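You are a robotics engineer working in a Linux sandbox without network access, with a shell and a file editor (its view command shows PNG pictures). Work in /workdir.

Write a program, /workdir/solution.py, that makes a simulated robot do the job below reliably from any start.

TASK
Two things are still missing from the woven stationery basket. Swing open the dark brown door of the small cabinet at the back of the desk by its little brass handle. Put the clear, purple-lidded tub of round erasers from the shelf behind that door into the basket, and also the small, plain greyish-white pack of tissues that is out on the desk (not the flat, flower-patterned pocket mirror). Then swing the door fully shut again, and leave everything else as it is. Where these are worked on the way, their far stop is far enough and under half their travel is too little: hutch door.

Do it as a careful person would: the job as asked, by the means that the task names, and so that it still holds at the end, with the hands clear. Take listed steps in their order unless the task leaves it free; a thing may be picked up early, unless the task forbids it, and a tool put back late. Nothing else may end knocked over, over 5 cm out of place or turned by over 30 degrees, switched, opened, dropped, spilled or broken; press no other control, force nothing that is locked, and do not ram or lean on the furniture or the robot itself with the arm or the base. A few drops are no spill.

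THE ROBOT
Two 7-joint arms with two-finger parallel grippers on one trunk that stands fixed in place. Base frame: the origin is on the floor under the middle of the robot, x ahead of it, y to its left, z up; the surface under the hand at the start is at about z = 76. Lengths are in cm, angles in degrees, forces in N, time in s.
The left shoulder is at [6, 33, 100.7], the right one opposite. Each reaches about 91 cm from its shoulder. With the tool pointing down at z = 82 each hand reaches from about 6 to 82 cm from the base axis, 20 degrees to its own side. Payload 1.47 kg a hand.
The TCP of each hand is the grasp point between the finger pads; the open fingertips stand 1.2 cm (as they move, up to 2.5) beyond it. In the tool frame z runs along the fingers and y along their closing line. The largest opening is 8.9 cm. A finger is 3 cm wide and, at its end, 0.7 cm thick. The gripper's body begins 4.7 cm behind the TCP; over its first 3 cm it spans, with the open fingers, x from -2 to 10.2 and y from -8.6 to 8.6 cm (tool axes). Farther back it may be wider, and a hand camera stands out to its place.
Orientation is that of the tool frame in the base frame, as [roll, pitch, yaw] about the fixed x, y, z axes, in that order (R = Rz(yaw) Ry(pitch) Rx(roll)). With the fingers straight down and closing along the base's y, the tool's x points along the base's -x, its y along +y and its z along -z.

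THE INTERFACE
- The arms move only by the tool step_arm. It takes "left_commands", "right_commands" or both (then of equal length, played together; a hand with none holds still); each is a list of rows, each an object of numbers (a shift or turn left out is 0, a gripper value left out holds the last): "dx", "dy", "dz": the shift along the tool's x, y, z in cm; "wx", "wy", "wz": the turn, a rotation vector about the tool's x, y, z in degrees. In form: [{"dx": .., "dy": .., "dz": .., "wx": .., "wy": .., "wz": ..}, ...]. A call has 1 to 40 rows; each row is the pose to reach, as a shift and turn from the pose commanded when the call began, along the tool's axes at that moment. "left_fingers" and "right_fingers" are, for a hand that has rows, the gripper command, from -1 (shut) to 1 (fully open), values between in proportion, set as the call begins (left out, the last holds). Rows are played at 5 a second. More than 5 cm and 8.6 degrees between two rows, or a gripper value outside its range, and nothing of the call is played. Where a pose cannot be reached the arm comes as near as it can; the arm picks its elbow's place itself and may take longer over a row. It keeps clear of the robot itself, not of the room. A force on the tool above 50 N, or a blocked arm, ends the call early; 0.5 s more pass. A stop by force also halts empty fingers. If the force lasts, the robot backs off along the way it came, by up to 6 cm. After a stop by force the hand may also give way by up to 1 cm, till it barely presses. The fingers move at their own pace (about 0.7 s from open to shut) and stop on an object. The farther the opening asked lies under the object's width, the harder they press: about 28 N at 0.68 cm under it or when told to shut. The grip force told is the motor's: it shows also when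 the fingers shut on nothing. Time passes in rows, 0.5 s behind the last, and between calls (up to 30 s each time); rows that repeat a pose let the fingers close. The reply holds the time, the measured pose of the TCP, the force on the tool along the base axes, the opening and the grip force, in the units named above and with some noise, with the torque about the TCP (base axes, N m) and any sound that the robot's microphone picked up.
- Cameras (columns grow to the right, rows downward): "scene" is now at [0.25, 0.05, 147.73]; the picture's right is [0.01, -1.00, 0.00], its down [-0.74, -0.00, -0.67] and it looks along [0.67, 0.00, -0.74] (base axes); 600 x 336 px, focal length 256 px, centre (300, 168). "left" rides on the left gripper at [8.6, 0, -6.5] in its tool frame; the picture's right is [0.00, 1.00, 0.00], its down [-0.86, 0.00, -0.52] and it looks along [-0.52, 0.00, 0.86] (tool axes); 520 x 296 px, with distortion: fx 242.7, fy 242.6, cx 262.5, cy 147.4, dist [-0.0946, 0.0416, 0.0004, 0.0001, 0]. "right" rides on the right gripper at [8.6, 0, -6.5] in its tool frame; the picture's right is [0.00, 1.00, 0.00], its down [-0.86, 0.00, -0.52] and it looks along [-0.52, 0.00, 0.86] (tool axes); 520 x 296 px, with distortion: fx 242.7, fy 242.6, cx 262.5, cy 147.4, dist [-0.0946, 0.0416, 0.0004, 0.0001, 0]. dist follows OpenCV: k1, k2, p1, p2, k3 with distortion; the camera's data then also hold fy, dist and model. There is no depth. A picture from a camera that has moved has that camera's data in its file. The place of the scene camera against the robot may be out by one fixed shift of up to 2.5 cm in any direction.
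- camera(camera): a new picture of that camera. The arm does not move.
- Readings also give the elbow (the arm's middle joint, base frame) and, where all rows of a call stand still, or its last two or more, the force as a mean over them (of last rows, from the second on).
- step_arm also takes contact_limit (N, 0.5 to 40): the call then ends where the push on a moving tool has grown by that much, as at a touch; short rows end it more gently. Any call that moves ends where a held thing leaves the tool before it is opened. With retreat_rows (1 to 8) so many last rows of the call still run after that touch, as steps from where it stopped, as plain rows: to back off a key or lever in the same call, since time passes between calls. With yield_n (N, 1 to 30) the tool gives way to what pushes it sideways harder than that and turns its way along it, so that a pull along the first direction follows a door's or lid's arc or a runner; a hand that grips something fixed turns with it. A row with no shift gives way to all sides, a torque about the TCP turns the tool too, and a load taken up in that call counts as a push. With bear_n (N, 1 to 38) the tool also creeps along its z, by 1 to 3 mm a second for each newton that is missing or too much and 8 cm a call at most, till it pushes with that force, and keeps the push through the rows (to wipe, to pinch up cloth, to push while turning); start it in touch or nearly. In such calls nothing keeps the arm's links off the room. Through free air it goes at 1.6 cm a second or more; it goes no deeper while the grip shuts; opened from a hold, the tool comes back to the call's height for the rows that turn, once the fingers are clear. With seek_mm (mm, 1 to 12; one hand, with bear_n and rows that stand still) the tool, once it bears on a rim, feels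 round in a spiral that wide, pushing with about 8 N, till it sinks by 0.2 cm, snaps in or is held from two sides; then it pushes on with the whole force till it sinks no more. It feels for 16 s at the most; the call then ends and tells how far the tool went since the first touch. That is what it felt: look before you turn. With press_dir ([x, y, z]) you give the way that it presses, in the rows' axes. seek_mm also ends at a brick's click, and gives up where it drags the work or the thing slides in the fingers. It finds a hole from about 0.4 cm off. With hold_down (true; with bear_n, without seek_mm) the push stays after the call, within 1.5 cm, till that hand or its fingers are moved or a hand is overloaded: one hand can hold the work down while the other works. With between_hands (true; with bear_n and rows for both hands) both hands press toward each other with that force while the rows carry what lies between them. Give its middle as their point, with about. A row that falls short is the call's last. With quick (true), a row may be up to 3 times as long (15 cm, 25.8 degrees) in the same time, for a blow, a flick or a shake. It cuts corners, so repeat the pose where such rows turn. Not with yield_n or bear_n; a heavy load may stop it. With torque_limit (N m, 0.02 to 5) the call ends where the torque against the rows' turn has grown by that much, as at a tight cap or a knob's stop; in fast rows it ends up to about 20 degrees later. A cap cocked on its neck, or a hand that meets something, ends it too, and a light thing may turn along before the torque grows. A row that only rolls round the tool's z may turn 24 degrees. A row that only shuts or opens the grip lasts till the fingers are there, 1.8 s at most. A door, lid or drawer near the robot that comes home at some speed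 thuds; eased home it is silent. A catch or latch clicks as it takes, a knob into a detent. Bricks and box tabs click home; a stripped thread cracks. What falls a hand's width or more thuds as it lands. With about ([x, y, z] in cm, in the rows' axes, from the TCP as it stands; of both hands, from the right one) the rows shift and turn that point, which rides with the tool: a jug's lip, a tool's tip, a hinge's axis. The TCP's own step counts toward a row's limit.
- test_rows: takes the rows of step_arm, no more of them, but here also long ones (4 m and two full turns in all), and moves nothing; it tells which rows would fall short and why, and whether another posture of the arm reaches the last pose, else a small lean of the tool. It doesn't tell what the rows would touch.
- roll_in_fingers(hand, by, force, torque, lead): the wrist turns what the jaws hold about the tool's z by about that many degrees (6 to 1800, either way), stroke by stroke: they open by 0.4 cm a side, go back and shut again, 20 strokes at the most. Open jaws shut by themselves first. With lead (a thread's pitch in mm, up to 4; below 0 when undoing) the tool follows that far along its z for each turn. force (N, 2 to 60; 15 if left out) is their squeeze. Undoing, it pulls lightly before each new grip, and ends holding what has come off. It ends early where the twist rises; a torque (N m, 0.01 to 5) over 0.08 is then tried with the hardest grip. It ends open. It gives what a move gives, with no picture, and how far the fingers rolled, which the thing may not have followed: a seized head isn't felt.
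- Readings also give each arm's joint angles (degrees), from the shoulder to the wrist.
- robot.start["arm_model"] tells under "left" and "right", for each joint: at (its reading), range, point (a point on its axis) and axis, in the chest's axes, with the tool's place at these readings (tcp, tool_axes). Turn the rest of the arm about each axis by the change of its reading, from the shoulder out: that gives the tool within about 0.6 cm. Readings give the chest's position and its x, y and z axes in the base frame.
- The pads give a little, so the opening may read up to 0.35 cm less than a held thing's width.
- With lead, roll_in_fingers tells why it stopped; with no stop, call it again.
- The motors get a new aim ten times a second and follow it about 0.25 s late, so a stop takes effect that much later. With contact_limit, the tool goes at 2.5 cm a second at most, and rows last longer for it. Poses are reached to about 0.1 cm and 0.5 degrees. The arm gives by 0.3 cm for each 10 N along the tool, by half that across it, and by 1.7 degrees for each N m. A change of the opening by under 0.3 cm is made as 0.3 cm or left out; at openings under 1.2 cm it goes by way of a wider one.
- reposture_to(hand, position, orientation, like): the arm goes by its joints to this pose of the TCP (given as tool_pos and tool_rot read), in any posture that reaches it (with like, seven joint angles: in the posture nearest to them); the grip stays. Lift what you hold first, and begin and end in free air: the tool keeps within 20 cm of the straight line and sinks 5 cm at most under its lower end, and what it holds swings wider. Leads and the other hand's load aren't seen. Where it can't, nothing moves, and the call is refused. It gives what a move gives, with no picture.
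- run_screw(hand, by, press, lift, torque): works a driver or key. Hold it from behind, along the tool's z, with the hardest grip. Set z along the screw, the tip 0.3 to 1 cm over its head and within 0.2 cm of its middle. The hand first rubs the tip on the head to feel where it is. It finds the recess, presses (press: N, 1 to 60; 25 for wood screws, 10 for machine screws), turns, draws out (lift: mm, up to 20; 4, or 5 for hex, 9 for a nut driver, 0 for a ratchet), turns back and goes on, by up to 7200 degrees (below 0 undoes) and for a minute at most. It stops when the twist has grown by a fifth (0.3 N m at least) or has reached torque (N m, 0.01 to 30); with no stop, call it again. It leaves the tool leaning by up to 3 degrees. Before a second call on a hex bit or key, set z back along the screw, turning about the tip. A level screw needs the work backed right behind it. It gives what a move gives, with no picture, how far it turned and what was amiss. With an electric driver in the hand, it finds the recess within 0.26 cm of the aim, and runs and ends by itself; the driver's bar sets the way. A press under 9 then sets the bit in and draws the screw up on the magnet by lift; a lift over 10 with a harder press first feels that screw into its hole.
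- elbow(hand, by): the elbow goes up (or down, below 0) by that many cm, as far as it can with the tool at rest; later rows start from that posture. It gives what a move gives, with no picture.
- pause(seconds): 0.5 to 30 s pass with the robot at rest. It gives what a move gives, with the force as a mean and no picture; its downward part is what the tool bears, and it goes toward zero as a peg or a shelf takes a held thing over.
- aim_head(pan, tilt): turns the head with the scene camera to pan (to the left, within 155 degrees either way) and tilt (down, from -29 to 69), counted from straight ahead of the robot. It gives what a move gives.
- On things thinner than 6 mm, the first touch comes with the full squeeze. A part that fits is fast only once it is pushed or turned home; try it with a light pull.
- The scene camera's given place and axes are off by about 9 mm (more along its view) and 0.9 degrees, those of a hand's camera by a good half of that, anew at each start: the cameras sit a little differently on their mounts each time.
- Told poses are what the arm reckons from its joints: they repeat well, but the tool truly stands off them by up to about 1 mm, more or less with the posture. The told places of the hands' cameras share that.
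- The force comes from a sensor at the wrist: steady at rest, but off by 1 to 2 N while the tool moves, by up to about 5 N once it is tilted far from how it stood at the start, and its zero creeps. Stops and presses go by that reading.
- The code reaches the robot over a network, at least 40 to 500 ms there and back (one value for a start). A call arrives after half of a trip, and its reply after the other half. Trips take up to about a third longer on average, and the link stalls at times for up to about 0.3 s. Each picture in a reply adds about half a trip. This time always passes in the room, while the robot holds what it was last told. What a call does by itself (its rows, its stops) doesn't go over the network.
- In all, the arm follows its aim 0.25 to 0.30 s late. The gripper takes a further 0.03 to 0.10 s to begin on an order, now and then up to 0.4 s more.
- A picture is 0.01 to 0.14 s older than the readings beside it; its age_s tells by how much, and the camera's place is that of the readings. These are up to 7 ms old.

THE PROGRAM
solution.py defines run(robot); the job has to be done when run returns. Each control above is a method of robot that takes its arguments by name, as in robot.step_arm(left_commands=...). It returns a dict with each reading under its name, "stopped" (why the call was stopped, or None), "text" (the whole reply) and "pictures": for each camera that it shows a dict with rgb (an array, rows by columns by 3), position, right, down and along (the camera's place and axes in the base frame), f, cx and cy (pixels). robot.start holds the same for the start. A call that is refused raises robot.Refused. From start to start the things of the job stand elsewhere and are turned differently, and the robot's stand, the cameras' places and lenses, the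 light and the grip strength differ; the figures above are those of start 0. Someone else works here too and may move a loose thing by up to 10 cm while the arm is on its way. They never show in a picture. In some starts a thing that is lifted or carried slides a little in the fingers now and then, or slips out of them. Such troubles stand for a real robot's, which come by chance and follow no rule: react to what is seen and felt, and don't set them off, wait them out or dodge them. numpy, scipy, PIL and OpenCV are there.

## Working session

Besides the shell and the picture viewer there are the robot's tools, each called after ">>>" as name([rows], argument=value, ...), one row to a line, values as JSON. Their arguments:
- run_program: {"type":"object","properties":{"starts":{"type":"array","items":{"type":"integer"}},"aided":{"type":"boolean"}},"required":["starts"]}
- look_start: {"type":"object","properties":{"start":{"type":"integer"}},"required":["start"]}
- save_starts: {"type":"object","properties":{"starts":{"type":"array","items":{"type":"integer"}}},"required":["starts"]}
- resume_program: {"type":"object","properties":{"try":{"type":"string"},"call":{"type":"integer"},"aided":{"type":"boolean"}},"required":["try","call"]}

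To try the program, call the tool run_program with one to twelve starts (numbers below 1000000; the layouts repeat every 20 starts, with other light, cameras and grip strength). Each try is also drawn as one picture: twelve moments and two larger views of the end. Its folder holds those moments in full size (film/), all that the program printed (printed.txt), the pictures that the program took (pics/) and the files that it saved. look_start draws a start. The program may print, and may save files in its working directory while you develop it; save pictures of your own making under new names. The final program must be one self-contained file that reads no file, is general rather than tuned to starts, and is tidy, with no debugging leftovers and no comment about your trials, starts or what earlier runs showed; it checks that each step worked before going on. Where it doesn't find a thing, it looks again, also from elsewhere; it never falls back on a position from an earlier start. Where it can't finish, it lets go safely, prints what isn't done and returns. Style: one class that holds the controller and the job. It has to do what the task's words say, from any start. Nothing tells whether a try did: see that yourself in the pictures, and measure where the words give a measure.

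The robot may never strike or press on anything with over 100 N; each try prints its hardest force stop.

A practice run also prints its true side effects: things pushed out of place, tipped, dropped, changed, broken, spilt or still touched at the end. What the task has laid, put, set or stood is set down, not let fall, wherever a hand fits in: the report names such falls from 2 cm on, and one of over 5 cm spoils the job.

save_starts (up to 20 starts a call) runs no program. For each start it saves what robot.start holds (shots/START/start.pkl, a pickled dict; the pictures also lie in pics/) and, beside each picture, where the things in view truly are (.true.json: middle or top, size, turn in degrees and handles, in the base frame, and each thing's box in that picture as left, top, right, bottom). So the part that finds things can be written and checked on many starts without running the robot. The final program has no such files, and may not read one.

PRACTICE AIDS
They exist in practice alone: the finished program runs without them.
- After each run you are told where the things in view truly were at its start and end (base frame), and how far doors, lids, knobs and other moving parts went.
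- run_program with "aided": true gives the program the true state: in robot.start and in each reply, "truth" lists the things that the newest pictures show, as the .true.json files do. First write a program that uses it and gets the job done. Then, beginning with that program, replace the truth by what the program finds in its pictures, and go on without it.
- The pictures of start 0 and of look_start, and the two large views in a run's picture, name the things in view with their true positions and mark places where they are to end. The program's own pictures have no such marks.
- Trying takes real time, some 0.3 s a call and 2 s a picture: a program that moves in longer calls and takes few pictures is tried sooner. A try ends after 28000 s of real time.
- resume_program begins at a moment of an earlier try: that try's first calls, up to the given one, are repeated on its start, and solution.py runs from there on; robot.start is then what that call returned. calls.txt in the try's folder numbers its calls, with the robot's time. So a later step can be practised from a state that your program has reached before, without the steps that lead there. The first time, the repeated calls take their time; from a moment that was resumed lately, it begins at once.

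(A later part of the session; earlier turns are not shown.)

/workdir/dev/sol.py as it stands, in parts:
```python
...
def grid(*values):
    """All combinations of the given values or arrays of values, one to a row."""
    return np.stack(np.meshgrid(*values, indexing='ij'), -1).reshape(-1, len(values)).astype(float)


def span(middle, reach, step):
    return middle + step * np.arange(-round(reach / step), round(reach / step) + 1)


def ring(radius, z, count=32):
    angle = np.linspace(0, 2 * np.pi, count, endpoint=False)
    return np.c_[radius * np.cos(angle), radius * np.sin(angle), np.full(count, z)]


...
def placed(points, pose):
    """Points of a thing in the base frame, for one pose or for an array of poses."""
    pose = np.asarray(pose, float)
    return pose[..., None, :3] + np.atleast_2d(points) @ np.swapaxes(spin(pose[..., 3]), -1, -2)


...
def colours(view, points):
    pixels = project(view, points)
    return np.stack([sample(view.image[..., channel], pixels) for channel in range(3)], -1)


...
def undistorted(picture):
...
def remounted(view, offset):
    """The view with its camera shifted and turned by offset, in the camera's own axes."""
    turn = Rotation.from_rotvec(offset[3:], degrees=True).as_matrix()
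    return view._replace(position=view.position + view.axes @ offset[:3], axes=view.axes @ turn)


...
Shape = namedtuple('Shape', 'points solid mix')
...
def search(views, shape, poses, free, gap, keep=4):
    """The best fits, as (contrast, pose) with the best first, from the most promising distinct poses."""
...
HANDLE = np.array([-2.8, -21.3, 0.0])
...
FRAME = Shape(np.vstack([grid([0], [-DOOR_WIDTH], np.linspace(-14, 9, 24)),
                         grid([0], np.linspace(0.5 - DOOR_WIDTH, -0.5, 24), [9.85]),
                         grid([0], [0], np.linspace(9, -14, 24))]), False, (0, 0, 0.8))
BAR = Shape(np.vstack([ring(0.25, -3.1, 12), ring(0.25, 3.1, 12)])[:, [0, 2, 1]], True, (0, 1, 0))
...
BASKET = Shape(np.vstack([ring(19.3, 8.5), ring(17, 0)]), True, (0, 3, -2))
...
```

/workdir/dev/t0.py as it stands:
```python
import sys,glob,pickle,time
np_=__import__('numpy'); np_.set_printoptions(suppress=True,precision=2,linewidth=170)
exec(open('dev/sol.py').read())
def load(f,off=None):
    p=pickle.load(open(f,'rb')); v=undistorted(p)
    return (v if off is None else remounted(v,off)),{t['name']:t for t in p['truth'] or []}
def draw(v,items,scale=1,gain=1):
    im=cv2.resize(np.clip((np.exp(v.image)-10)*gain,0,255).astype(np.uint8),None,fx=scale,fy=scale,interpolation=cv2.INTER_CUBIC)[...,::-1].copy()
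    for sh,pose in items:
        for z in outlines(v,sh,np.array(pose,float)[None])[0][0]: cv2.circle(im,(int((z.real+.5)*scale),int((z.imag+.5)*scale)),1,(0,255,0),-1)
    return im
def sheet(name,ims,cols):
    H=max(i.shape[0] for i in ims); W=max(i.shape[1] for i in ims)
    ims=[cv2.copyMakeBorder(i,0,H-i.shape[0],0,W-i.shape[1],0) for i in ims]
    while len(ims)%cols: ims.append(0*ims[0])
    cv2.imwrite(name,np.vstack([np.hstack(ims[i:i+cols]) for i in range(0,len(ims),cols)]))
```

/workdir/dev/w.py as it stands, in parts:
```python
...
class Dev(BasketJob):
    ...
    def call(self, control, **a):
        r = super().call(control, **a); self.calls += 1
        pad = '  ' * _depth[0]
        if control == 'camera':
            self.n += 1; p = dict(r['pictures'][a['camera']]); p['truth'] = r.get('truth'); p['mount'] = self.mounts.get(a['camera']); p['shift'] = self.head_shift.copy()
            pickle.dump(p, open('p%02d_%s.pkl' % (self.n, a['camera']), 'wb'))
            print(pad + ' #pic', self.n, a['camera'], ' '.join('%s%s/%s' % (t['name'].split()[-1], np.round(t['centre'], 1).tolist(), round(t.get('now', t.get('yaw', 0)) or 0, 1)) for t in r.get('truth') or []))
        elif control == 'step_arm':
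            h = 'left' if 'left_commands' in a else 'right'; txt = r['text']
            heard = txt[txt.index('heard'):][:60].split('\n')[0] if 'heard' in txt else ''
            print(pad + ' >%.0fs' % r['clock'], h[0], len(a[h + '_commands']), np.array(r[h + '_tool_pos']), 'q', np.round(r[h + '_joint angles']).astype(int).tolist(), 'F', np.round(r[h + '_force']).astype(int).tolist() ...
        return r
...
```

>>> run_program(starts=[0,9], aided=true)

```text
start 0: the program ran to its end; ended at 451 s after 218 calls; force stops 0; side effects: none; picture: runs/017_start0/film.png
truly, at the start (base frame, cm): hutch door middle [89.6, 21.1, 104.5], turned to 0.0 degrees (shut 0.0, open 100.0); woven basket middle [68.3, -10.5, 80.9], turned -90.0 degrees; mini tissue pack middle [35.7, 10.6, 79.7], turned -75.0 degrees
truly, at the end (base frame, cm): hutch door middle [89.6, 21.1, 104.5], turned to -0.0 degrees (shut 0.0, open 100.0); woven basket middle [68.3, -10.5, 80.9], turned -90.0 degrees; mini tissue pack middle [63.9, -22.5, 78.9], turned -137.0 degrees
truly, parts that move: hutch door turns from 0 (shut) to 100 (open) degrees: 0 at the start, 0 to 100 on the way, -0 at the end; tomato gift tag turns from -40 (shut) to 40 (open) degrees: -0 at the start, -0 to -0 on the way, -0 at the end; tie-dye memo pad cover turns from 0 (shut) to 190 (open) degrees: -0 at the start, -0 to -0 on the way, -0 at the end; biscuit clip lever turns from 0 (shut) to 16 (open) degrees: -0 at the start, -0 to 3.3 on the way, -0 at the end; lemon print bag clip lever turns from 0 (shut) to 20 (open) degrees: -0 at the start, -0 to -0 on the way, -0 at the end; grey floral bag clip lever turns from 0 (shut) to 20 (open) degrees: -0 at the start, -0 to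 -0 on the way, -0 at the end; correction tape supply reel turns from 0 (shut) to 360 (open) degrees: -0 at the start, -0 to -0 on the way, -0 at the end; blue pocket notebook cover turns from 0 (shut) to 175 (open) degrees: -0 at the start, -0 to -0 on the way, -0 at the end

start 9: the program ran to its end; ended at 358 s after 152 calls; force stops 0; side effects: none; picture: runs/017_start9/film.png
truly, at the start (base frame, cm): hutch door middle [89.6, -8.9, 104.5], turned to 0.0 degrees (shut 0.0, open 100.0); woven basket middle [68.3, -40.5, 80.9], turned -90.0 degrees; mini tissue pack middle [41.5, -20.3, 79.7], turned -159.0 degrees
truly, at the end (base frame, cm): hutch door middle [89.6, -8.9, 104.5], turned to 0.0 degrees (shut 0.0, open 100.0); eraser tub middle [62.2, -51.8, 80.5], turned -17.0 degrees; woven basket middle [68.3, -40.5, 80.9], turned -90.0 degrees; mini tissue pack middle [66.8, -53.3, 81.3], turned 83.0 degrees
truly, parts that move: hutch door turns from 0 (shut) to 100 (open) degrees: 0 at the start, 0 to 85.6 on the way, 0 at the end; tomato gift tag turns from -40 (shut) to 40 (open) degrees: -0 at the start, -0 to -0 on the way, -0 at the end; lemon print bag clip lever turns from 0 (shut) to 20 (open) degrees: -0 at the start, -0 to -0 on the way, -0 at the end; biscuit clip lever turns from 0 (shut) to 16 (open) degrees: -0 at the start, -0 to -0 on the way, -0 at the end; grey floral bag clip lever turns from 0 (shut) to 20 (open) degrees: -0 at the start, -0 to -0 on the way, -0 at the end; correction tape supply reel turns from 0 (shut) to 360 (open) degrees: -0 at the start, -0 to -0 on the way, 0 at the end; correction tape takeup reel turns from 0 (shut) to 360 (open) degrees: -0 at the start, -0 to -0 on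 the way, 0 at the end; blue pocket notebook cover turns from 0 (shut) to 175 (open) degrees: -0 at the start, -0 to -0 on the way, -0 at the end
```

```bash
cd /workdir && wc runs/017_start*/printed.txt; grep -v '^ *>' runs/017_start0/printed.txt | cut -c1-230
```

```text
  331  5535 39272 runs/017_start0/printed.txt
  249  4004 30961 runs/017_start9/printed.txt
  580  9539 70233 total
survey()
   #pic 1 scene door[89.6, 21.1, 104.5]/0 basket[68.3, -10.5, 80.9]/-90.0 pack[35.7, 10.6, 79.7]/-75.0
  spot_hutch(view)
     ~search 20757 ((0.72,[89.5, 34.48, 108.24, 0.0]),(0.72,[89.49, 34.48, 108.24, 0.0]),(0.52,[104.68, 6.54, 103.1, 0.0])) 0.3s
     ~search 225 ((0.82,[86.7, 12.67, 108.42, 0.0])) 0.0s
  = spot_hutch [89.5, 34.48, 108.24, 0.0]
  spot_basket(view)
     ~search 2475 ((0.45,[69.51, -11.77, 76.0, 0.0]),(0.44,[69.51, -11.79, 76.0, 0.0]),(0.24,[85.11, -11.66, 76.0, 0.0])) 0.1s
  = spot_basket [69.51, -11.77, 76.0, 0.0]
  calibrate(right)
     #pic 2 right door[89.6, 21.1, 104.5]/0 basket[68.3, -10.5, 80.9]/-90.0 pack[35.7, 10.6, 79.7]/-75.0 tag[78.4, -21.6, 87.0]/0 pen[79.9, -20.1, 87.5]/-107.0 pad[80.5, -20.6, 89.3]/-107.0 pencil[62.5, -16.3, 77.4]/83.0 marker[63
     #pic 3 right door[89.6, 21.1, 104.5]/0 basket[68.3, -10.5, 80.9]/-90.0 pack[35.7, 10.6, 79.7]/-75.0 cap[57.1, -16.8, 77.5]/83.0 tag[78.4, -21.6, 87.0]/0 marker[63.6, -17.6, 77.5]/83.0 lever[70.4, -23.9, 78.6]/0 pencil[62.5, -
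     #pic 4 right door[89.6, 21.1, 104.5]/0 basket[68.3, -10.5, 80.9]/-90.0 pack[35.7, 10.6, 79.7]/-75.0 cap[57.1, -16.8, 77.5]/83.0 pen[60.5, -15.2, 77.4]/85.0 pencil[62.5, -16.3, 77.4]/83.0 marker[63.6, -17.6, 77.5]/83.0 highlig
     #pic 5 right door[89.6, 21.1, 104.5]/0 basket[68.3, -10.5, 80.9]/-90.0 pack[35.7, 10.6, 79.7]/-75.0 cap[57.1, -16.8, 77.5]/83.0 lever[57.7, -6.8, 78.1]/0 lever[57.0, -3.2, 78.1]/0 clip[58.0, -6.7, 77.5]/-69.0 pen[60.5, -15.2,
     #pic 6 right door[89.6, 21.1, 104.5]/0 basket[68.3, -10.5, 80.9]/-90.0 pack[35.7, 10.6, 79.7]/-75.0 lever[57.7, -6.8, 78.1]/0 lever[57.0, -3.2, 78.1]/0 clip[58.0, -6.7, 77.5]/-69.0 clip[57.2, -3.0, 77.5]/-55.0 cap[57.1, -16.8
     ~mount [-0.33, -0.02, -0.07, 0.22, -0.14, -0.48] 1154
  = calibrate view
  map_basket(view)
     ~search 289 ((0.24,[68.95, -10.99, 76.0, 0.0]),(0.10,[74.51, -15.58, 76.0, 0.0])) 0.0s
BASKET [68.95, -10.99, 76.0, 0.0] {'eraser tub': '[-11.6, 3.8, 1.0, 161.86]', 'tissue pack': '[-1.6, -12.0, 1.0, 118.11]'} 932
  calibrate(left)
     #pic 7 left door[89.6, 21.1, 104.5]/0 basket[68.3, -10.5, 80.9]/-90.0 pack[35.7, 10.6, 79.7]/-75.0 cover[73.2, 2.3, 82.1]/0 notebook[73.3, 2.4, 82.0]/-52.0 magnet[63.8, -0.2, 78.3]/-90.0 magnet[63.6, -2.6, 78.3]/-90.0 cover[7
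     #pic 8 left door[89.6, 21.1, 104.5]/0 basket[68.3, -10.5, 80.9]/-90.0 pack[35.7, 10.6, 79.7]/-75.0 cover[73.2, 2.3, 82.1]/0 notebook[73.3, 2.4, 82.0]/-52.0 mirror[54.1, 5.5, 76.5]/-130.0 magnet[63.8, -0.2, 78.3]/-90.0 cover[7
     #pic 9 left door[89.6, 21.1, 104.5]/0 basket[68.3, -10.5, 80.9]/-90.0 pack[35.7, 10.6, 79.7]/-75.0 lever[57.0, -3.2, 78.1]/0 magnet[63.8, -0.2, 78.3]/-90.0 mirror[54.1, 5.5, 76.5]/-130.0 clip[57.2, -3.0, 77.5]/-55.0 magnet[63
     #pic 10 left door[89.6, 21.1, 104.5]/0 basket[68.3, -10.5, 80.9]/-90.0 pack[35.7, 10.6, 79.7]/-75.0 lever[57.0, -3.2, 78.1]/0 lever[57.7, -6.8, 78.1]/0 clip[57.2, -3.0, 77.5]/-55.0 mirror[54.1, 5.5, 76.5]/-130.0 clip[58.0, -6
     #pic 11 left door[89.6, 21.1, 104.5]/0 basket[68.3, -10.5, 80.9]/-90.0 pack[35.7, 10.6, 79.7]/-75.0 lever[57.0, -3.2, 78.1]/0 lever[57.7, -6.8, 78.1]/0 clip[57.2, -3.0, 77.5]/-55.0 clip[58.0, -6.7, 77.5]/-69.0 cap[57.1, -16.8
     ~mount [0.33, 0.3, -0.19, 0.13, 0.1, 0.76] 1143
  = calibrate view
  measure_hutch()
     #pic 12 left door[89.6, 21.1, 104.5]/0 basket[68.3, -10.5, 80.9]/-90.0 pack[35.7, 10.6, 79.7]/-75.0 spool[74.8, 34.7, 79.3]/-90.0 pad[58.5, 24.0, 76.4]/-86.0 brush[81.0, 41.1, 83.6]/-90.0 cloth[100.0, 22.8, 118.4]/0 card[64.0
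     #pic 13 left door[89.6, 21.1, 104.5]/0 basket[68.3, -10.5, 80.9]/-90.0 pack[35.7, 10.6, 79.7]/-75.0 cover[73.2, 2.3, 82.1]/0 pad[58.5, 24.0, 76.4]/-86.0 notebook[73.3, 2.4, 82.0]/-52.0 scrunchie[89.4, 15.0, 87.4]/-10.0 scrunc
     ~search 1331 ((0.40,[90.03, 34.68, 107.16, -2.05]),(0.33,[89.21, 35.06, 107.16, 1.51]),(0.33,[89.24, 35.07, 107.16, 1.36])) 0.2s
     #pic 14 left door[89.6, 21.1, 104.5]/0 basket[68.3, -10.5, 80.9]/-90.0 pack[35.7, 10.6, 79.7]/-75.0 cloth[100.0, 22.8, 118.4]/0 scrunchie[89.4, 15.0, 87.4]/-10.0 scrunchie[87.3, 15.1, 85.0]/-30.0 sheet[99.7, -2.0, 118.4]/0 pe
     ~search 651 ((0.40,[86.47, 13.9, 107.0, -2.05]),(0.40,[86.47, 13.9, 107.0, -2.05])) 0.0s
HUTCH [90.03, 34.68, 107.16, -2.05] [-2.81, -20.9, -0.16] shift [0.53, 0.2, -1.08]
set_door(97,8)
  sight_door()
     #pic 15 left door[89.6, 21.1, 104.5]/0 basket[68.3, -10.5, 80.9]/-90.0 pack[35.7, 10.6, 79.7]/-75.0 cloth[100.0, 22.8, 118.4]/0 scrunchie[89.4, 15.0, 87.4]/-10.0 scrunchie[87.3, 15.1, 85.0]/-30.0 sheet[99.7, -2.0, 118.4]/0 pe
ANGLE 1.3
  swing_door(97)
    follow_arc(left,97,[-0.2, -0.6, 0.4])
ANGLE 95.9
  sight_door()
     #pic 16 left door[75.3, 36.5, 104.5]/99.9 basket[68.3, -10.5, 80.9]/-90.0 pack[35.7, 10.6, 79.7]/-75.0 lid[72.5, 50.0, 79.3]/-90.0 lid[53.4, 58.0, 77.5]/0 flower[59.0, 48.5, 76.0]/-80.0 brush[81.0, 41.1, 83.6]/-90.0 tin[72.5,
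ANGLE 95.9
= set_door True
stow(eraser tub)
   #pic 17 scene door[75.3, 36.5, 104.5]/99.9 tub[94.0, 22.0, 97.0]/-90.0 basket[68.3, -10.5, 80.9]/-90.0 pack[35.7, 10.6, 79.7]/-75.0
   ~changes []
  spot_on_shelf(view)
     ~search 638 ((0.96,[95.96, 21.95, 101.06, 0.0]),(0.96,[95.97, 21.93, 101.06, 0.0])) 0.0s
  = spot_on_shelf [95.96, 21.95, 101.06, 0.0]
  spot_on_desk(tissue pack,view,())
     ~search 19440 ((0.98,[37.35, 10.53, 83.5, 14.75]),(0.98,[37.35, 10.53, 83.5, 14.74]),(0.77,[18.68, 28.06, 83.5, -0.73])) 0.7s
     ~purple -0.02
  = spot_on_desk [37.35, 10.53, 83.5, 14.75]
  fetch_from_shelf([95.96, 21.95, 101.06, 0.0])
    plan_shelf(left,[95.96, 21.95, 101.06, 0.0])
    = plan_shelf (10,20)
     #pic 18 left door[75.3, 36.5, 104.5]/99.9 tub[94.0, 22.0, 97.0]/-90.0 basket[68.3, -10.5, 80.9]/-90.0 pack[35.7, 10.6, 79.7]/-75.0 lid[94.0, 22.0, 100.8]/-90.0 eraser[94.0, 22.0, 98.7]/-90.0 eraser[94.0, 22.0, 97.6]/-90.0 era
     ~search 169 ((0.98,[93.86, 21.91, 101.18, 0.0]),(0.98,[93.85, 21.91, 101.18, 0.0])) 0.0s
     #pic 19 left door[75.3, 36.5, 104.5]/99.9 tub[94.0, 22.0, 97.0]/-90.0 basket[68.3, -10.5, 80.9]/-90.0 pack[35.7, 10.6, 79.7]/-75.0 eraser[94.0, 22.0, 98.7]/-90.0 eraser[94.0, 22.0, 97.6]/-90.0 lid[94.0, 22.0, 100.8]/-90.0 era
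     ~search 169 ((0.98,[94.08, 21.92, 101.0, 0.0]),(0.98,[94.08, 21.92, 101.0, 0.0])) 0.0s
     #pic 20 left door[75.3, 36.5, 104.5]/99.9 tub[94.0, 22.0, 97.0]/-90.0 basket[68.3, -10.5, 80.9]/-90.0 pack[35.7, 10.6, 79.7]/-75.0 eraser[94.0, 22.0, 97.6]/-90.0 eraser[94.0, 22.0, 98.7]/-90.0 eraser[94.0, 22.0, 96.5]/-90.0 e
     ~search 169 ((0.96,[94.04, 21.86, 101.01, 0.0]),(0.96,[94.04, 21.86, 101.01, 0.0])) 0.0s
    set_on_desk(left)
      plan_set_down(left)
      = plan_set_down ((([42.0, 0.0, 97.0],R(25,20))),([42.0, 0.0, 80.5],R(25,20)))
      set_down(left,[42.0, 0.0, 80.5],R(25,20))
   #pic 21 scene door[75.3, 36.5, 104.5]/99.9 tub[43.1, 0.5, 79.6]/-76.0 basket[68.3, -10.5, 80.9]/-90.0 pack[35.7, 10.6, 79.7]/-75.0
   ~changes [[21.0, 42.0], [47.0, 1.0], [133.0, 30.0], [96.0, 121.0], [106.0, 132.0], [16.0, 55.0], [75.0, 104.0]]
  spot_on_shelf(view)
     ~search 638 ((0.32,[104.76, 7.84, 101.06, 0.0]),(0.24,[108.24, 12.21, 101.06, 0.0])) 0.0s
  spot_on_desk(eraser tub,view,())
     ~search 6480 ((0.98,[44.91, 0.47, 83.6, 0.0]),(0.68,[51.64, 5.83, 83.6, 0.0]),(0.66,[50.19, 4.09, 83.6, 0.0])) 0.2s
     ~purple 0.14
  = spot_on_desk [44.91, 0.47, 83.6, 0.0]
  carry(eraser tub,[44.91, 0.47, 83.6, 0.0])
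    pick(eraser tub,[44.91, 0.47, 83.6, 0.0])
      sight_on_desk(right,eraser tub,[44.91, 0.47, 83.6, 0.0])
         #pic 22 right door[75.3, 36.5, 104.5]/99.9 tub[43.1, 0.5, 79.6]/-76.0 basket[68.3, -10.5, 80.9]/-90.0 pack[35.7, 10.6, 79.7]/-75.0 lid[43.1, 0.5, 83.4]/-76.0 eraser[43.1, 0.5, 81.3]/-76.0 eraser[43.1, 0.5, 80.2]/-76.0 era
         ~search 289 ((0.98,[43.08, 0.32, 83.6, 0.0]),(0.44,[50.47, 4.39, 83.6, 0.0]),(0.24,[48.47, 3.88, 83.6, 0.0])) 0.0s
         ~purple 0.13
         ~search 3468 ((0.70,[52.28, 4.47, 80.8, 46.65]),(0.49,[45.5, -0.96, 80.8, 191.8]),(0.35,[45.42, -1.29, 80.8, 118.81])) 0.2s
         ~purple -0.05
      = sight_on_desk (stance7.6,[43.08, 0.32, 83.6, 0.0])
      sight_on_desk(right,eraser tub,[43.08, 0.32, 83.6, 0.0])
         #pic 23 right door[75.3, 36.5, 104.5]/99.9 tub[43.1, 0.5, 79.6]/-76.0 basket[68.3, -10.5, 80.9]/-90.0 pack[35.7, 10.6, 79.7]/-75.0 lid[43.1, 0.5, 83.4]/-76.0 eraser[43.1, 0.5, 81.3]/-76.0 eraser[43.1, 0.5, 80.2]/-76.0 era
         ~search 289 ((0.98,[43.13, 0.36, 83.6, 0.0]),(0.97,[43.12, 0.36, 83.6, 0.0]),(0.31,[48.07, 4.82, 83.6, 0.0])) 0.0s
         ~purple 0.14
         ~search 3468 ((0.51,[45.79, -0.17, 80.8, 223.19]),(0.50,[45.57, 0.2, 80.8, 265.02]),(0.29,[46.28, -1.15, 80.8, 50.79])) 0.2s
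      = sight_on_desk (stance7.6,[43.13, 0.36, 83.6, 0.0])
    = pick right
    put_in_basket(right,eraser tub)
       #pic 24 right door[75.3, 36.5, 104.5]/99.9 tub[57.2, -7.2, 97.4]/-65.0 basket[68.3, -10.5, 80.9]/-90.0 pack[35.7, 10.6, 79.7]/-75.0 eraser[57.2, -7.2, 99.1]/-65.0 lid[57.2, -7.2, 101.2]/-65.0 eraser[57.2, -7.2, 98.0]/-65.0 
      follow_basket(view)
      = follow_basket True
BASKET [69.21, -11.63, 76.0, -2.14] {'eraser tub': '[-11.6, 3.8, 1.0, 161.86]', 'tissue pack': '[-1.6, -12.0, 1.0, 118.11]'} 932
      set_down(right,[57.76, -7.4, 83.2],down162)
  = carry delivered
   #pic 25 scene door[75.3, 36.5, 104.5]/99.9 tub[54.2, -8.0, 81.2]/-60.0 basket[68.3, -10.5, 80.9]/-90.0 pack[35.7, 10.6, 79.7]/-75.0
   ~changes [[21.0, 42.0], [97.0, -117.0], [134.0, 30.0], [60.0, -9.0], [99.0, 126.0], [58.0, -97.0], [105.0, -132.0], [68.0, -102.0]]
= stow True
stow(tissue pack)
   #pic 26 scene door[75.3, 36.5, 104.5]/99.9 tub[54.2, -8.0, 81.2]/-60.0 basket[68.3, -10.5, 80.9]/-90.0 pack[35.7, 10.6, 79.7]/-75.0
   ~changes []
  spot_on_desk(tissue pack,view,())
     ~search 19476 ((0.98,[37.35, 10.52, 83.5, 14.75]),(0.98,[37.35, 10.53, 83.5, 14.61]),(0.81,[18.66, 28.39, 83.5, 2.1])) 0.7s
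     ~purple -0.02
  = spot_on_desk [37.35, 10.52, 83.5, 14.75]
  carry(tissue pack,[37.35, 10.52, 83.5, 14.75])
    pick(tissue pack,[37.35, 10.52, 83.5, 14.75])
      sight_on_desk(right,tissue pack,[37.35, 10.52, 83.5, 14.75])
         #pic 27 right door[75.3, 36.5, 104.5]/99.9 tub[54.2, -8.0, 81.2]/-60.0 basket[68.3, -10.5, 80.9]/-90.0 pack[35.7, 10.6, 79.7]/-75.0 lid[53.2, -8.4, 84.9]/-60.0 mirror[54.1, 5.5, 76.5]/-130.0 eraser[53.7, -8.3, 82.8]/-60.0
         ~search 1734 ((0.92,[35.68, 10.45, 83.5, 195.2]),(0.92,[35.68, 10.45, 83.5, 15.19]),(0.92,[35.68, 10.45, 83.5, 15.18])) 0.2s
         ~purple -0.02
         ~search 1734 ((0.38,[38.31, 10.87, 78.2, 15.17]),(0.38,[35.05, 10.04, 78.2, 12.45]),(0.33,[38.83, 10.7, 78.2, 158.85])) 0.1s
         ~search 1734 ((0.54,[36.73, 9.94, 81.2, 105.17]),(0.53,[36.29, 11.59, 81.2, 105.17]),(0.53,[36.29, 11.59, 81.2, 105.18])) 0.2s
      = sight_on_desk (stance7.5,[35.68, 10.45, 83.5, 195.2])
      sight_on_desk(right,tissue pack,[35.68, 10.45, 83.5, 195.2])
         #pic 28 right door[75.3, 36.5, 104.5]/99.9 tub[54.2, -8.0, 81.2]/-60.0 basket[68.3, -10.5, 80.9]/-90.0 pack[35.7, 10.6, 79.7]/-75.0 mirror[54.1, 5.5, 76.5]/-130.0 lid[53.2, -8.4, 84.9]/-60.0 eraser[53.7, -8.3, 82.8]/-60.0
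         ~search 1734 ((0.95,[35.69, 10.5, 83.5, 15.6]),(0.95,[35.69, 10.5, 83.5, 195.62]),(0.36,[37.52, 9.54, 83.5, 108.64])) 0.2s
         ~purple -0.02
         ~search 1734 ((0.62,[38.25, 11.38, 78.2, 106.05]),(0.32,[38.46, 11.98, 78.2, 146.86]),(0.29,[38.22, 11.25, 78.2, 16.25])) 0.1s
         ~purple -0.01
         ~search 1734 ((0.51,[37.31, 11.63, 81.2, 104.9]),(0.51,[37.3, 11.64, 81.2, 104.8]),(0.38,[38.81, 9.17, 81.2, 4.97])) 0.2s
      = sight_on_desk (stance7.5,[35.69, 10.5, 83.5, 15.6])
    = pick right
    put_in_basket(right,tissue pack)
       #pic 29 right door[75.3, 36.5, 104.5]/99.9 tub[54.2, -8.0, 81.2]/-60.0 basket[68.3, -10.5, 80.9]/-90.0 pack[67.3, -23.6, 97.7]/-154.0 tag[78.4, -21.6, 87.0]/0 pen[79.9, -20.1, 87.5]/-107.0 pad[80.5, -20.6, 89.3]/-107.0 disp
      follow_basket(view)
      = follow_basket True
BASKET [68.92, -11.06, 76.0, -0.14] {'eraser tub': '[-11.6, 3.8, 1.0, 161.86]', 'tissue pack': '[-1.6, -12.0, 1.0, 118.11]'} 932
      set_down(right,[67.29, -23.05, 83.1],down116)
  = carry delivered
   #pic 30 scene door[75.3, 36.5, 104.5]/99.9 tub[54.2, -8.0, 81.2]/-59.0 basket[68.3, -10.5, 80.9]/-90.0 pack[63.9, -22.5, 78.9]/-137.0
   ~changes [[38.0, 11.0], [65.0, -22.0], [22.0, -40.0], [69.0, -102.0]]
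= stow True
set_door(0,0.70)
  sight_door()
     #pic 31 left door[75.3, 36.5, 104.5]/99.9 basket[68.3, -10.5, 80.9]/-90.0 pack[63.9, -22.5, 78.9]/-137.0 lid[72.5, 50.0, 79.3]/-90.0 lid[53.4, 58.0, 77.5]/0 flower[59.0, 48.5, 76.0]/-80.0 brush[81.0, 41.1, 83.6]/-90.0 tin[72.
ANGLE 95.9
  swing_door(0)
    follow_arc(left,0,[0.1, -0.4, 0.7])
ANGLE 1.4
  sight_door()
     #pic 32 left door[89.6, 21.1, 104.5]/0 basket[68.3, -10.5, 80.9]/-90.0 pack[63.9, -22.5, 78.9]/-137.0 cloth[100.0, 22.8, 118.4]/0 scrunchie[89.4, 15.0, 87.4]/-10.0 scrunchie[87.3, 15.1, 85.0]/-30.0 sheet[99.7, -2.0, 118.4]/0 
ANGLE 0.9
  swing_door(0)
    follow_arc(left,0,[-0.2, -1.0, 0.6])
ANGLE 0.0
  sight_door()
     #pic 33 left door[89.6, 21.1, 104.5]/0 basket[68.3, -10.5, 80.9]/-90.0 pack[63.9, -22.5, 78.9]/-137.0 cloth[100.0, 22.8, 118.4]/0 scrunchie[89.4, 15.0, 87.4]/-10.0 scrunchie[87.3, 15.1, 85.0]/-30.0 sheet[99.7, -2.0, 118.4]/0 
ANGLE 1.4
  swing_door(0)
    follow_arc(left,0,[-0.4, -0.5, 0.8])
ANGLE 0.0
    !! swing_door RuntimeError('the left arm fell short of its goal')
Door: the left arm fell short of its goal.
  recover()
  sight_door()
     #pic 34 left door[89.6, 21.1, 104.5]/0 basket[68.3, -10.5, 80.9]/-90.0 pack[63.9, -22.5, 78.9]/-137.0 cloth[100.0, 22.8, 118.4]/0 scrunchie[89.4, 15.0, 87.4]/-10.0 scrunchie[87.3, 15.1, 85.0]/-30.0 sheet[99.7, -2.0, 118.4]/0 
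ANGLE 1.2
  swing_door(0)
    follow_arc(left,0,[-0.2, -0.9, 0.7])
ANGLE 0.0
= set_door False
recover()
Not done: shut the door.
                                                                                                                                                                                                                                      
```

View /workdir/runs/017_start0/film.png

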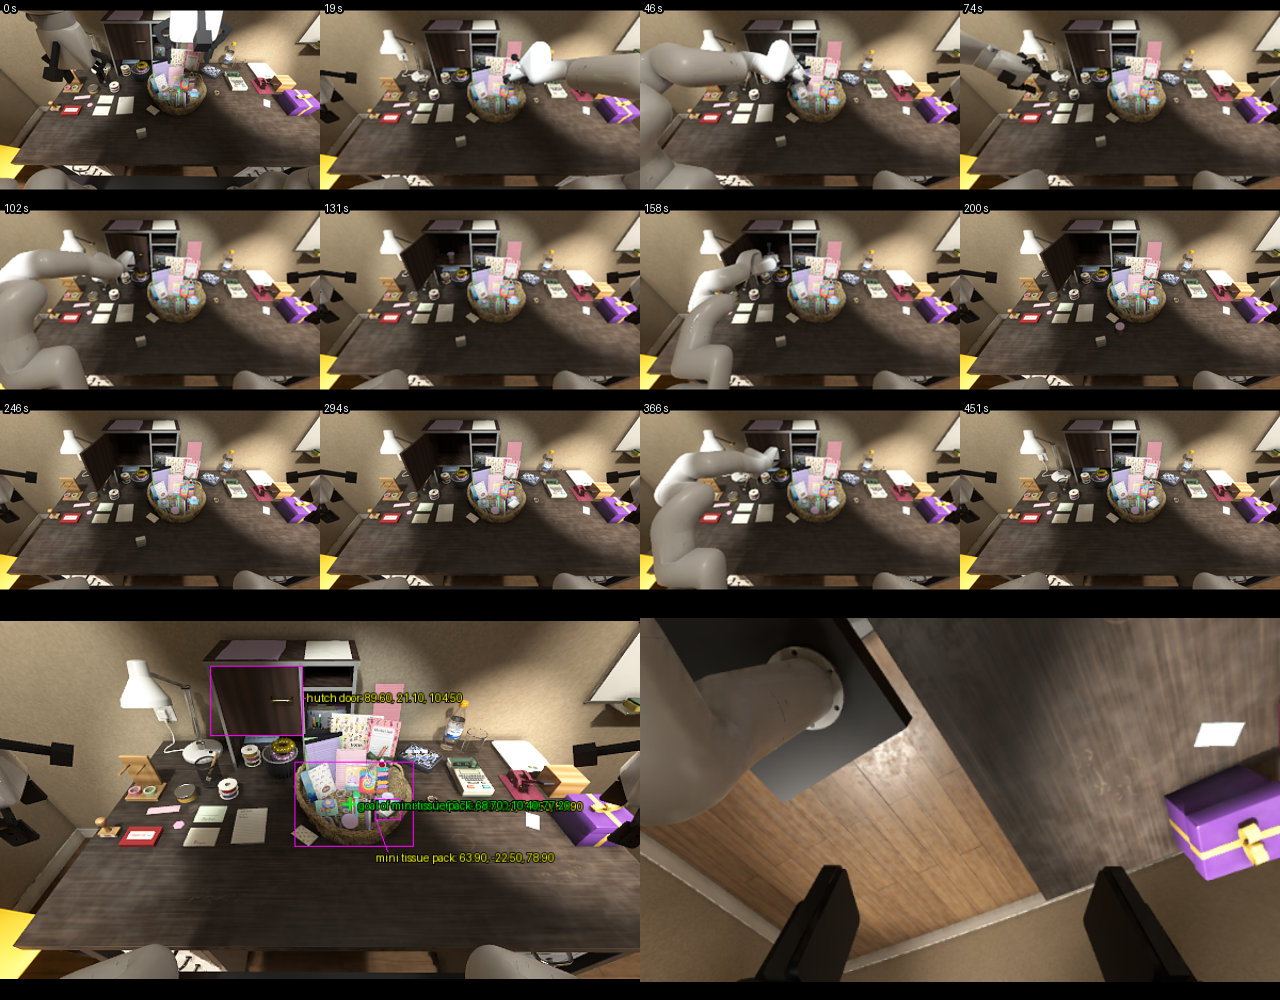

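```bash
cd /workdir && sed -i "s/for t in r.get('truth') or \[\]))/for t in r.get('truth') or [] if t['name'] in ('hutch door','eraser tub','woven basket','mini tissue pack')))/" dev/w.py && cat >> dev/t0.py <<'EOF'
def ld(f):
    p=pickle.load(open(f,'rb')); v=undistorted(p)
    if p.get('mount') is not None: v=remounted(v,p['mount'])
    if 'scene' in f: v=v._replace(position=v.position+p['shift'])
    return v,{t['name']:t for t in p['truth'] or []}
def pic(run,n): return glob.glob('runs/%s/p%02d_*.pkl'%(run,n))[0]
EOF
cat > dev/t6.py <<'EOF'
exec(open('dev/t0.py').read())
ims=[]
for run,ns,H in (('017_start0',(12,13,14),[88.9,34.8,107,0]),('017_start9',(7,8,9),[88.9,4.8,107,0])):
  for n in ns:
    v,T=ld(pic(run,n)); ims.append(draw(v,[(FRAME,H),(BAR,np.append(placed(HANDLE,H),0))],1.2,1.5))
sheet('pics/a.png',ims,3)
EOF
python3 dev/t6.py; grep -v '^ *>' runs/017_start9/printed.txt | grep -v '#pic' | cut -c1-170 | grep -E 'HUTCH|BASKET|ANGLE|mount|!!|done|changes|plan_'
```

```text
     ~mount [0.11, -0.1, -0.34, 0.29, -0.03, -0.69] 956
BASKET [69.79, -40.76, 76.0, 0.0] {'eraser tub': '[-7.6, -11.0, 1.0, -124.64]', 'tissue pack': '[-2.8, -12.6, 1.0, 173.16]'} 642
HUTCH [88.58, 5.04, 107.27, 0.84] [-2.8, -21.26, -0.28] shift [-1.46, -0.28, -0.34]
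ANGLE -0.5
ANGLE 84.4
ANGLE 86.8
   ~changes []
    plan_shelf(right,[95.03, -16.85, 101.17, 0.0])
    = plan_shelf (-10,20)
      plan_set_down(right)
      = plan_set_down ((([42.0, -5.0, 97.0],R(-25,20))),([42.0, -5.0, 80.5],R(-25,20)))
   ~changes [[17.0, -41.0], [46.0, -6.0], [133.0, -23.0], [71.0, -108.0]]
BASKET [69.79, -40.76, 76.0, 0.0] {'eraser tub': '[-7.6, -11.0, 1.0, -124.64]', 'tissue pack': '[-2.8, -12.6, 1.0, 173.16]'} 642
BASKET [70.02, -40.67, 76.0, -0.45] {'eraser tub': '[-7.6, -11.0, 1.0, -124.64]', 'tissue pack': '[-2.8, -12.6, 1.0, 173.16]'} 642
   ~changes [[17.0, -42.0], [65.0, -54.0], [133.0, -23.0], [73.0, -107.0], [55.0, -96.0], [89.0, -111.0]]
   ~changes []
BASKET [69.72, -40.67, 76.0, -0.48] {'eraser tub': '[-7.6, -11.0, 1.0, -124.64]', 'tissue pack': '[-2.8, -12.6, 1.0, 173.16]'} 642
   ~changes [[42.0, -20.0], [71.0, -55.0], [19.0, -43.0], [73.0, -109.0], [57.0, -99.0], [89.0, -110.0], [70.0, -100.0]]
ANGLE 86.9
ANGLE 2.2
ANGLE -0.4
All done.
```

View /workdir/pics/a.png

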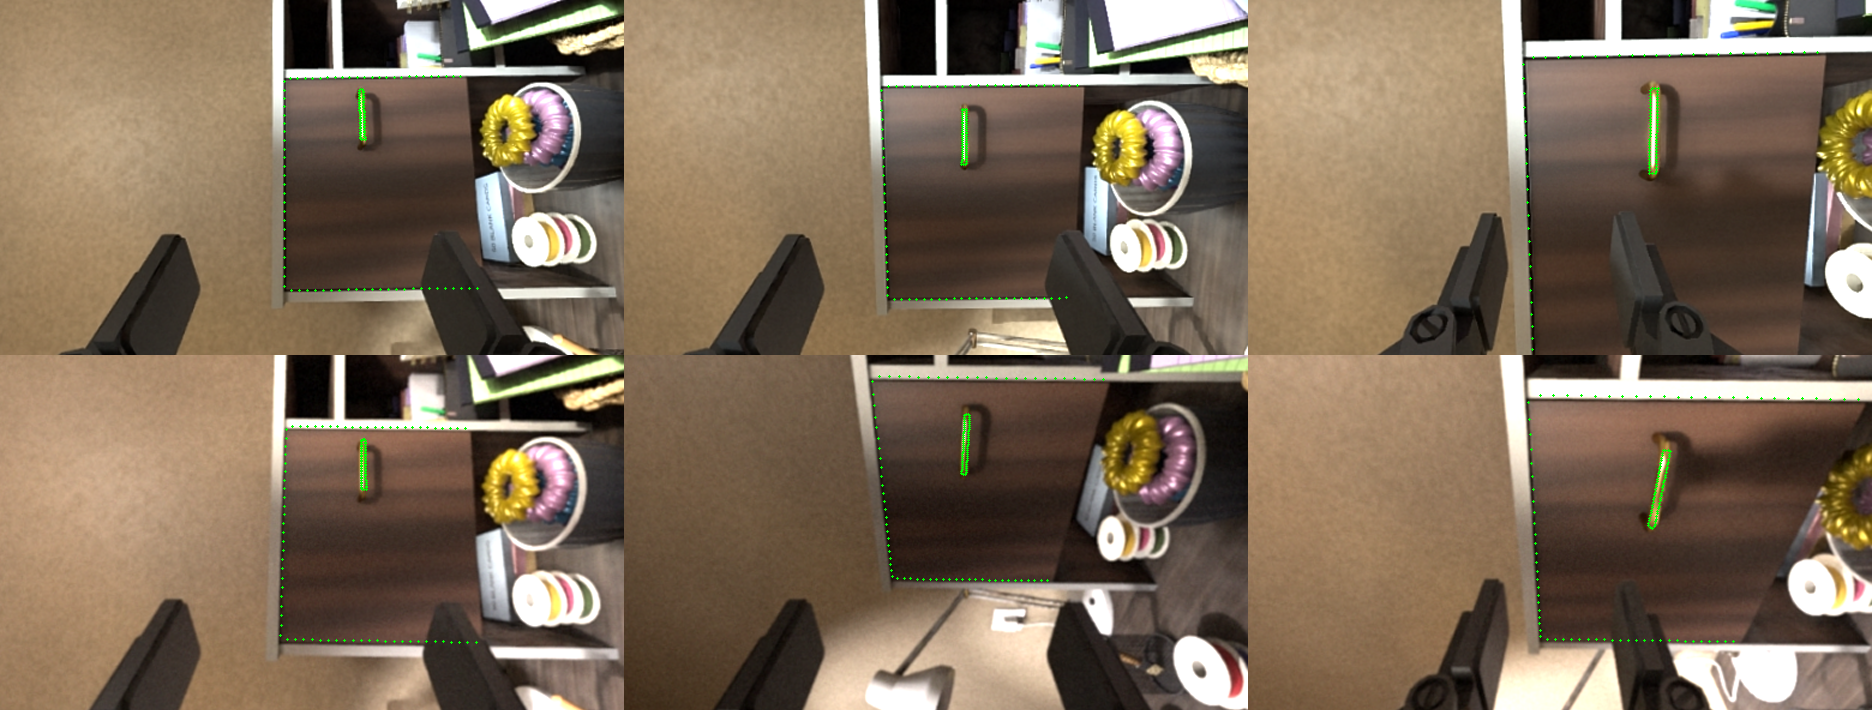

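```bash
cd /workdir && cat > dev/t6.py <<'EOF'
exec(open('dev/t0.py').read())
ims=[]
def ortho(v,B,z=1,cell=.1):
    side=span(0,19,cell); c=grid(-side,-side,[z]); return np.exp(colours(v,placed(c,B)).reshape(len(side),len(side),3))-10
for run,off,B in (('017_start0',[-0.33,-0.02,-0.07,0.22,-0.14,-0.48],[68.3,-10.5,76,0]),('017_start9',[0.11,-0.1,-0.34,0.29,-0.03,-0.69],[68.3,-40.5,76,0])):
  for n in range(2,7):
    v,T=ld(pic(run,n)); v=remounted(v,np.array(off)); print(v.position-B[:3]); ims.append(np.clip(ortho(v,np.array(B))*1.3,0,255).astype(np.uint8)[...,::-1].copy())
sheet('pics/a.png',ims,5)
EOF
python3 dev/t6.py
```

```text
[-3.75 -6.12 35.98]
[-10.87 -24.73  34.6 ]
[-14.13  -5.    42.74]
[-24.01   3.75  35.09]
[-23.09  10.26  30.35]
[-2.71 -5.06 36.3 ]
[-18.11 -18.33  34.55]
[-11.23   0.63  43.05]
[-15.81  13.56  35.43]
[-12.04  19.    30.56]
```

View /workdir/pics/a.png

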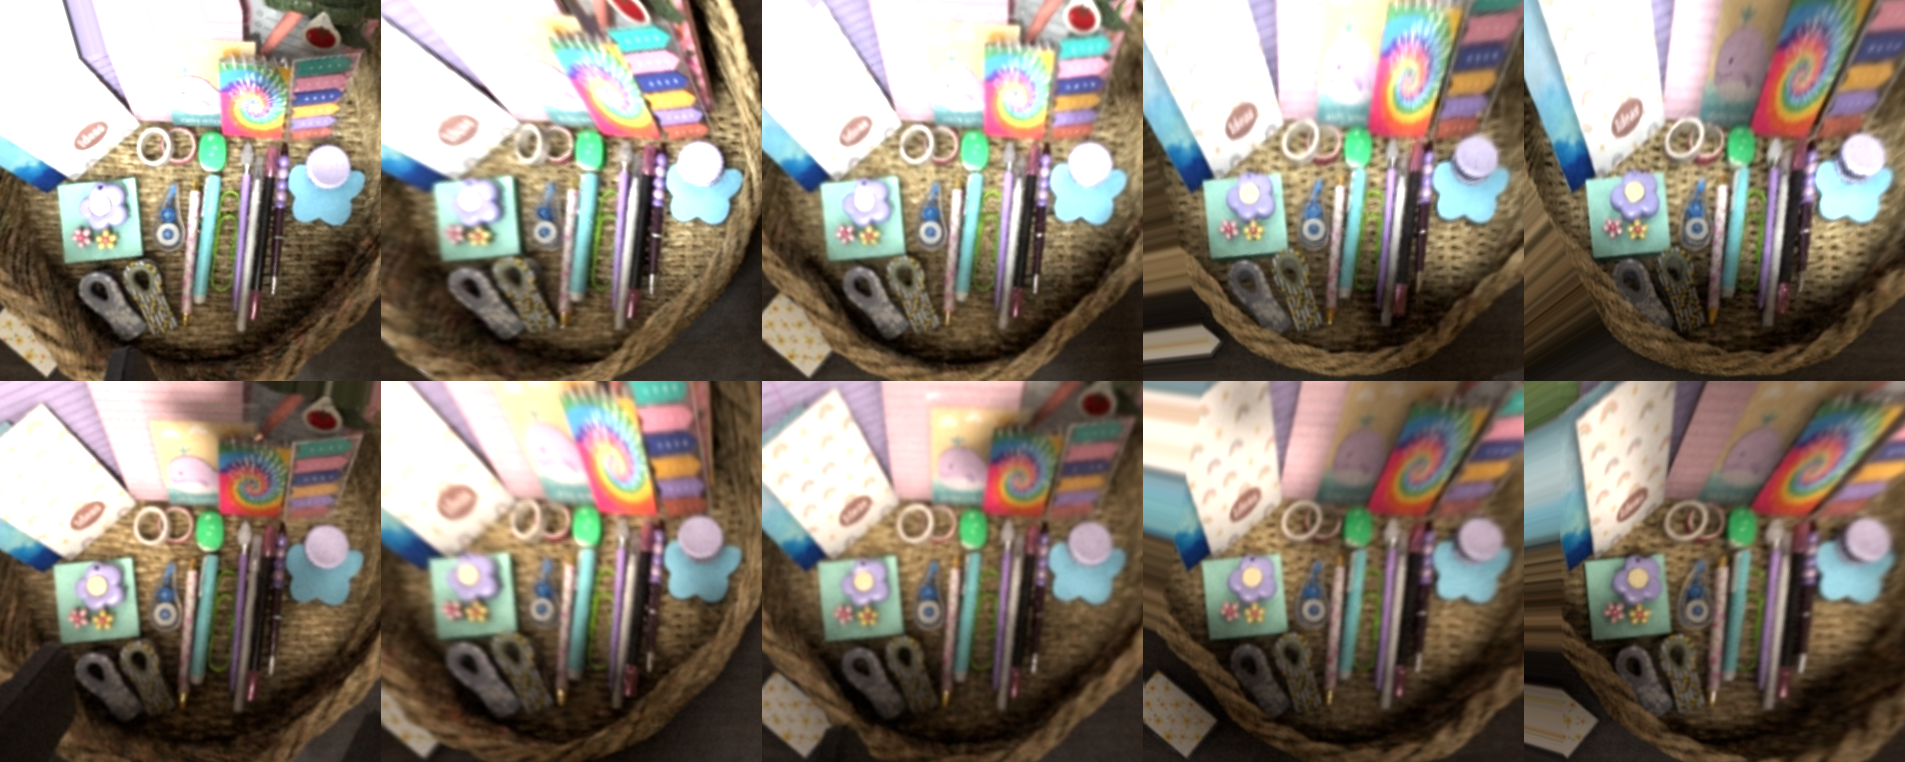

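```bash
cd /workdir && cat > dev/t6.py <<'EOF'
exec(open('dev/t0.py').read())
data=[]
for run,off,B,ns in (('017_start0',[-0.33,-0.02,-0.07,0.22,-0.14,-0.48],[68.3,-10.5,76,0],range(2,7)),('017_start9',[0.11,-0.1,-0.34,0.29,-0.03,-0.69],[68.3,-40.5,76,0],range(2,7)),('017_start0',[0.33,0.3,-0.19,0.13,0.1,0.76],[68.3,-10.5,76,0],range(7,12))):
    data.append(([remounted(ld(pic(run,n))[0],np.array(off)) for n in ns],np.array(B,float)))
print(ld(pic('017_start0',2))[1]['woven basket'])
for mix in ((0,3,-2),(1,0,0),(2,0,-1)):
  for r,z in ((19.3,8.5),(19.6,8.8),(20,8.8)):
    S=Shape(np.vstack([ring(r,z),ring(17,0)]),True,mix)
    print(mix,r,z,[(round(s,2),(p-B)[:2]) for vs,B in data for s,p in search(vs,S,B+grid(span(0,4,1),span(0,4,1),[0],[0]),(0,1),1.2,1)])
sheet('pics/a.png',[draw(v,[(BASKET,B)],1.2,1.5) for vs,B in data[:2] for v in vs[:5:2]],3)
EOF
python3 dev/t6.py
```

```text
{'name': 'woven basket', 'centre': [68.3, -10.5, 80.9], 'size': [41.1, 39.3, 9.8], 'yaw': -90.0, 'tilt': 0, 'foot_top_z': [76.0, 85.8], 'handles': [[79.8, -28.2, 85.2], [78.5, 8.3, 84.2]]}
(0, 3, -2) 19.3 8.5 [(np.float64(0.14), array([ 0.41, -0.73])), (np.float64(0.24), array([ 0.42, -0.71])), (np.float64(0.15), array([1.11, 0.19]))]
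(0, 3, -2) 19.6 8.8 [(np.float64(0.11), array([ 1.21, -1.45])), (np.float64(0.17), array([ 0.58, -0.59])), (np.float64(0.12), array([0.95, 0.06]))]
(0, 3, -2) 20 8.8 [(np.float64(0.12), array([0.65, 1.02])), (np.float64(0.12), array([1.64, 0.57])), (np.float64(0.11), array([ 1.04, -1.14]))]
(1, 0, 0) 19.3 8.5 [(np.float64(0.1), array([ 0.57, -0.21])), (np.float64(0.17), array([ 0.49, -0.73])), (np.float64(0.12), array([ 1.86, -0.03]))]
(1, 0, 0) 19.6 8.8 [(np.float64(0.09), array([ 0.95, -1.25])), (np.float64(0.13), array([ 0.57, -0.62])), (np.float64(0.09), array([1.09, 0.11]))]
(1, 0, 0) 20 8.8 [(np.float64(0.1), array([ 1.43, -1.09])), (np.float64(0.1), array([ 1.11, -0.52])), (np.float64(0.09), array([ 1.15, -0.99]))]
(2, 0, -1) 19.3 8.5 [(np.float64(0.14), array([ 0.38, -0.75])), (np.float64(0.24), array([ 0.39, -0.73])), (np.float64(0.16), array([0.92, 0.19]))]
(2, 0, -1) 19.6 8.8 [(np.float64(0.11), array([ 1.15, -1.47])), (np.float64(0.18), array([ 0.5 , -0.63])), (np.float64(0.13), array([0.98, 0.15]))]
(2, 0, -1) 20 8.8 [(np.float64(0.13), array([0.22, 0.43])), (np.float64(0.12), array([1.67, 0.63])), (np.float64(0.09), array([ 1.61, -0.97]))]
```

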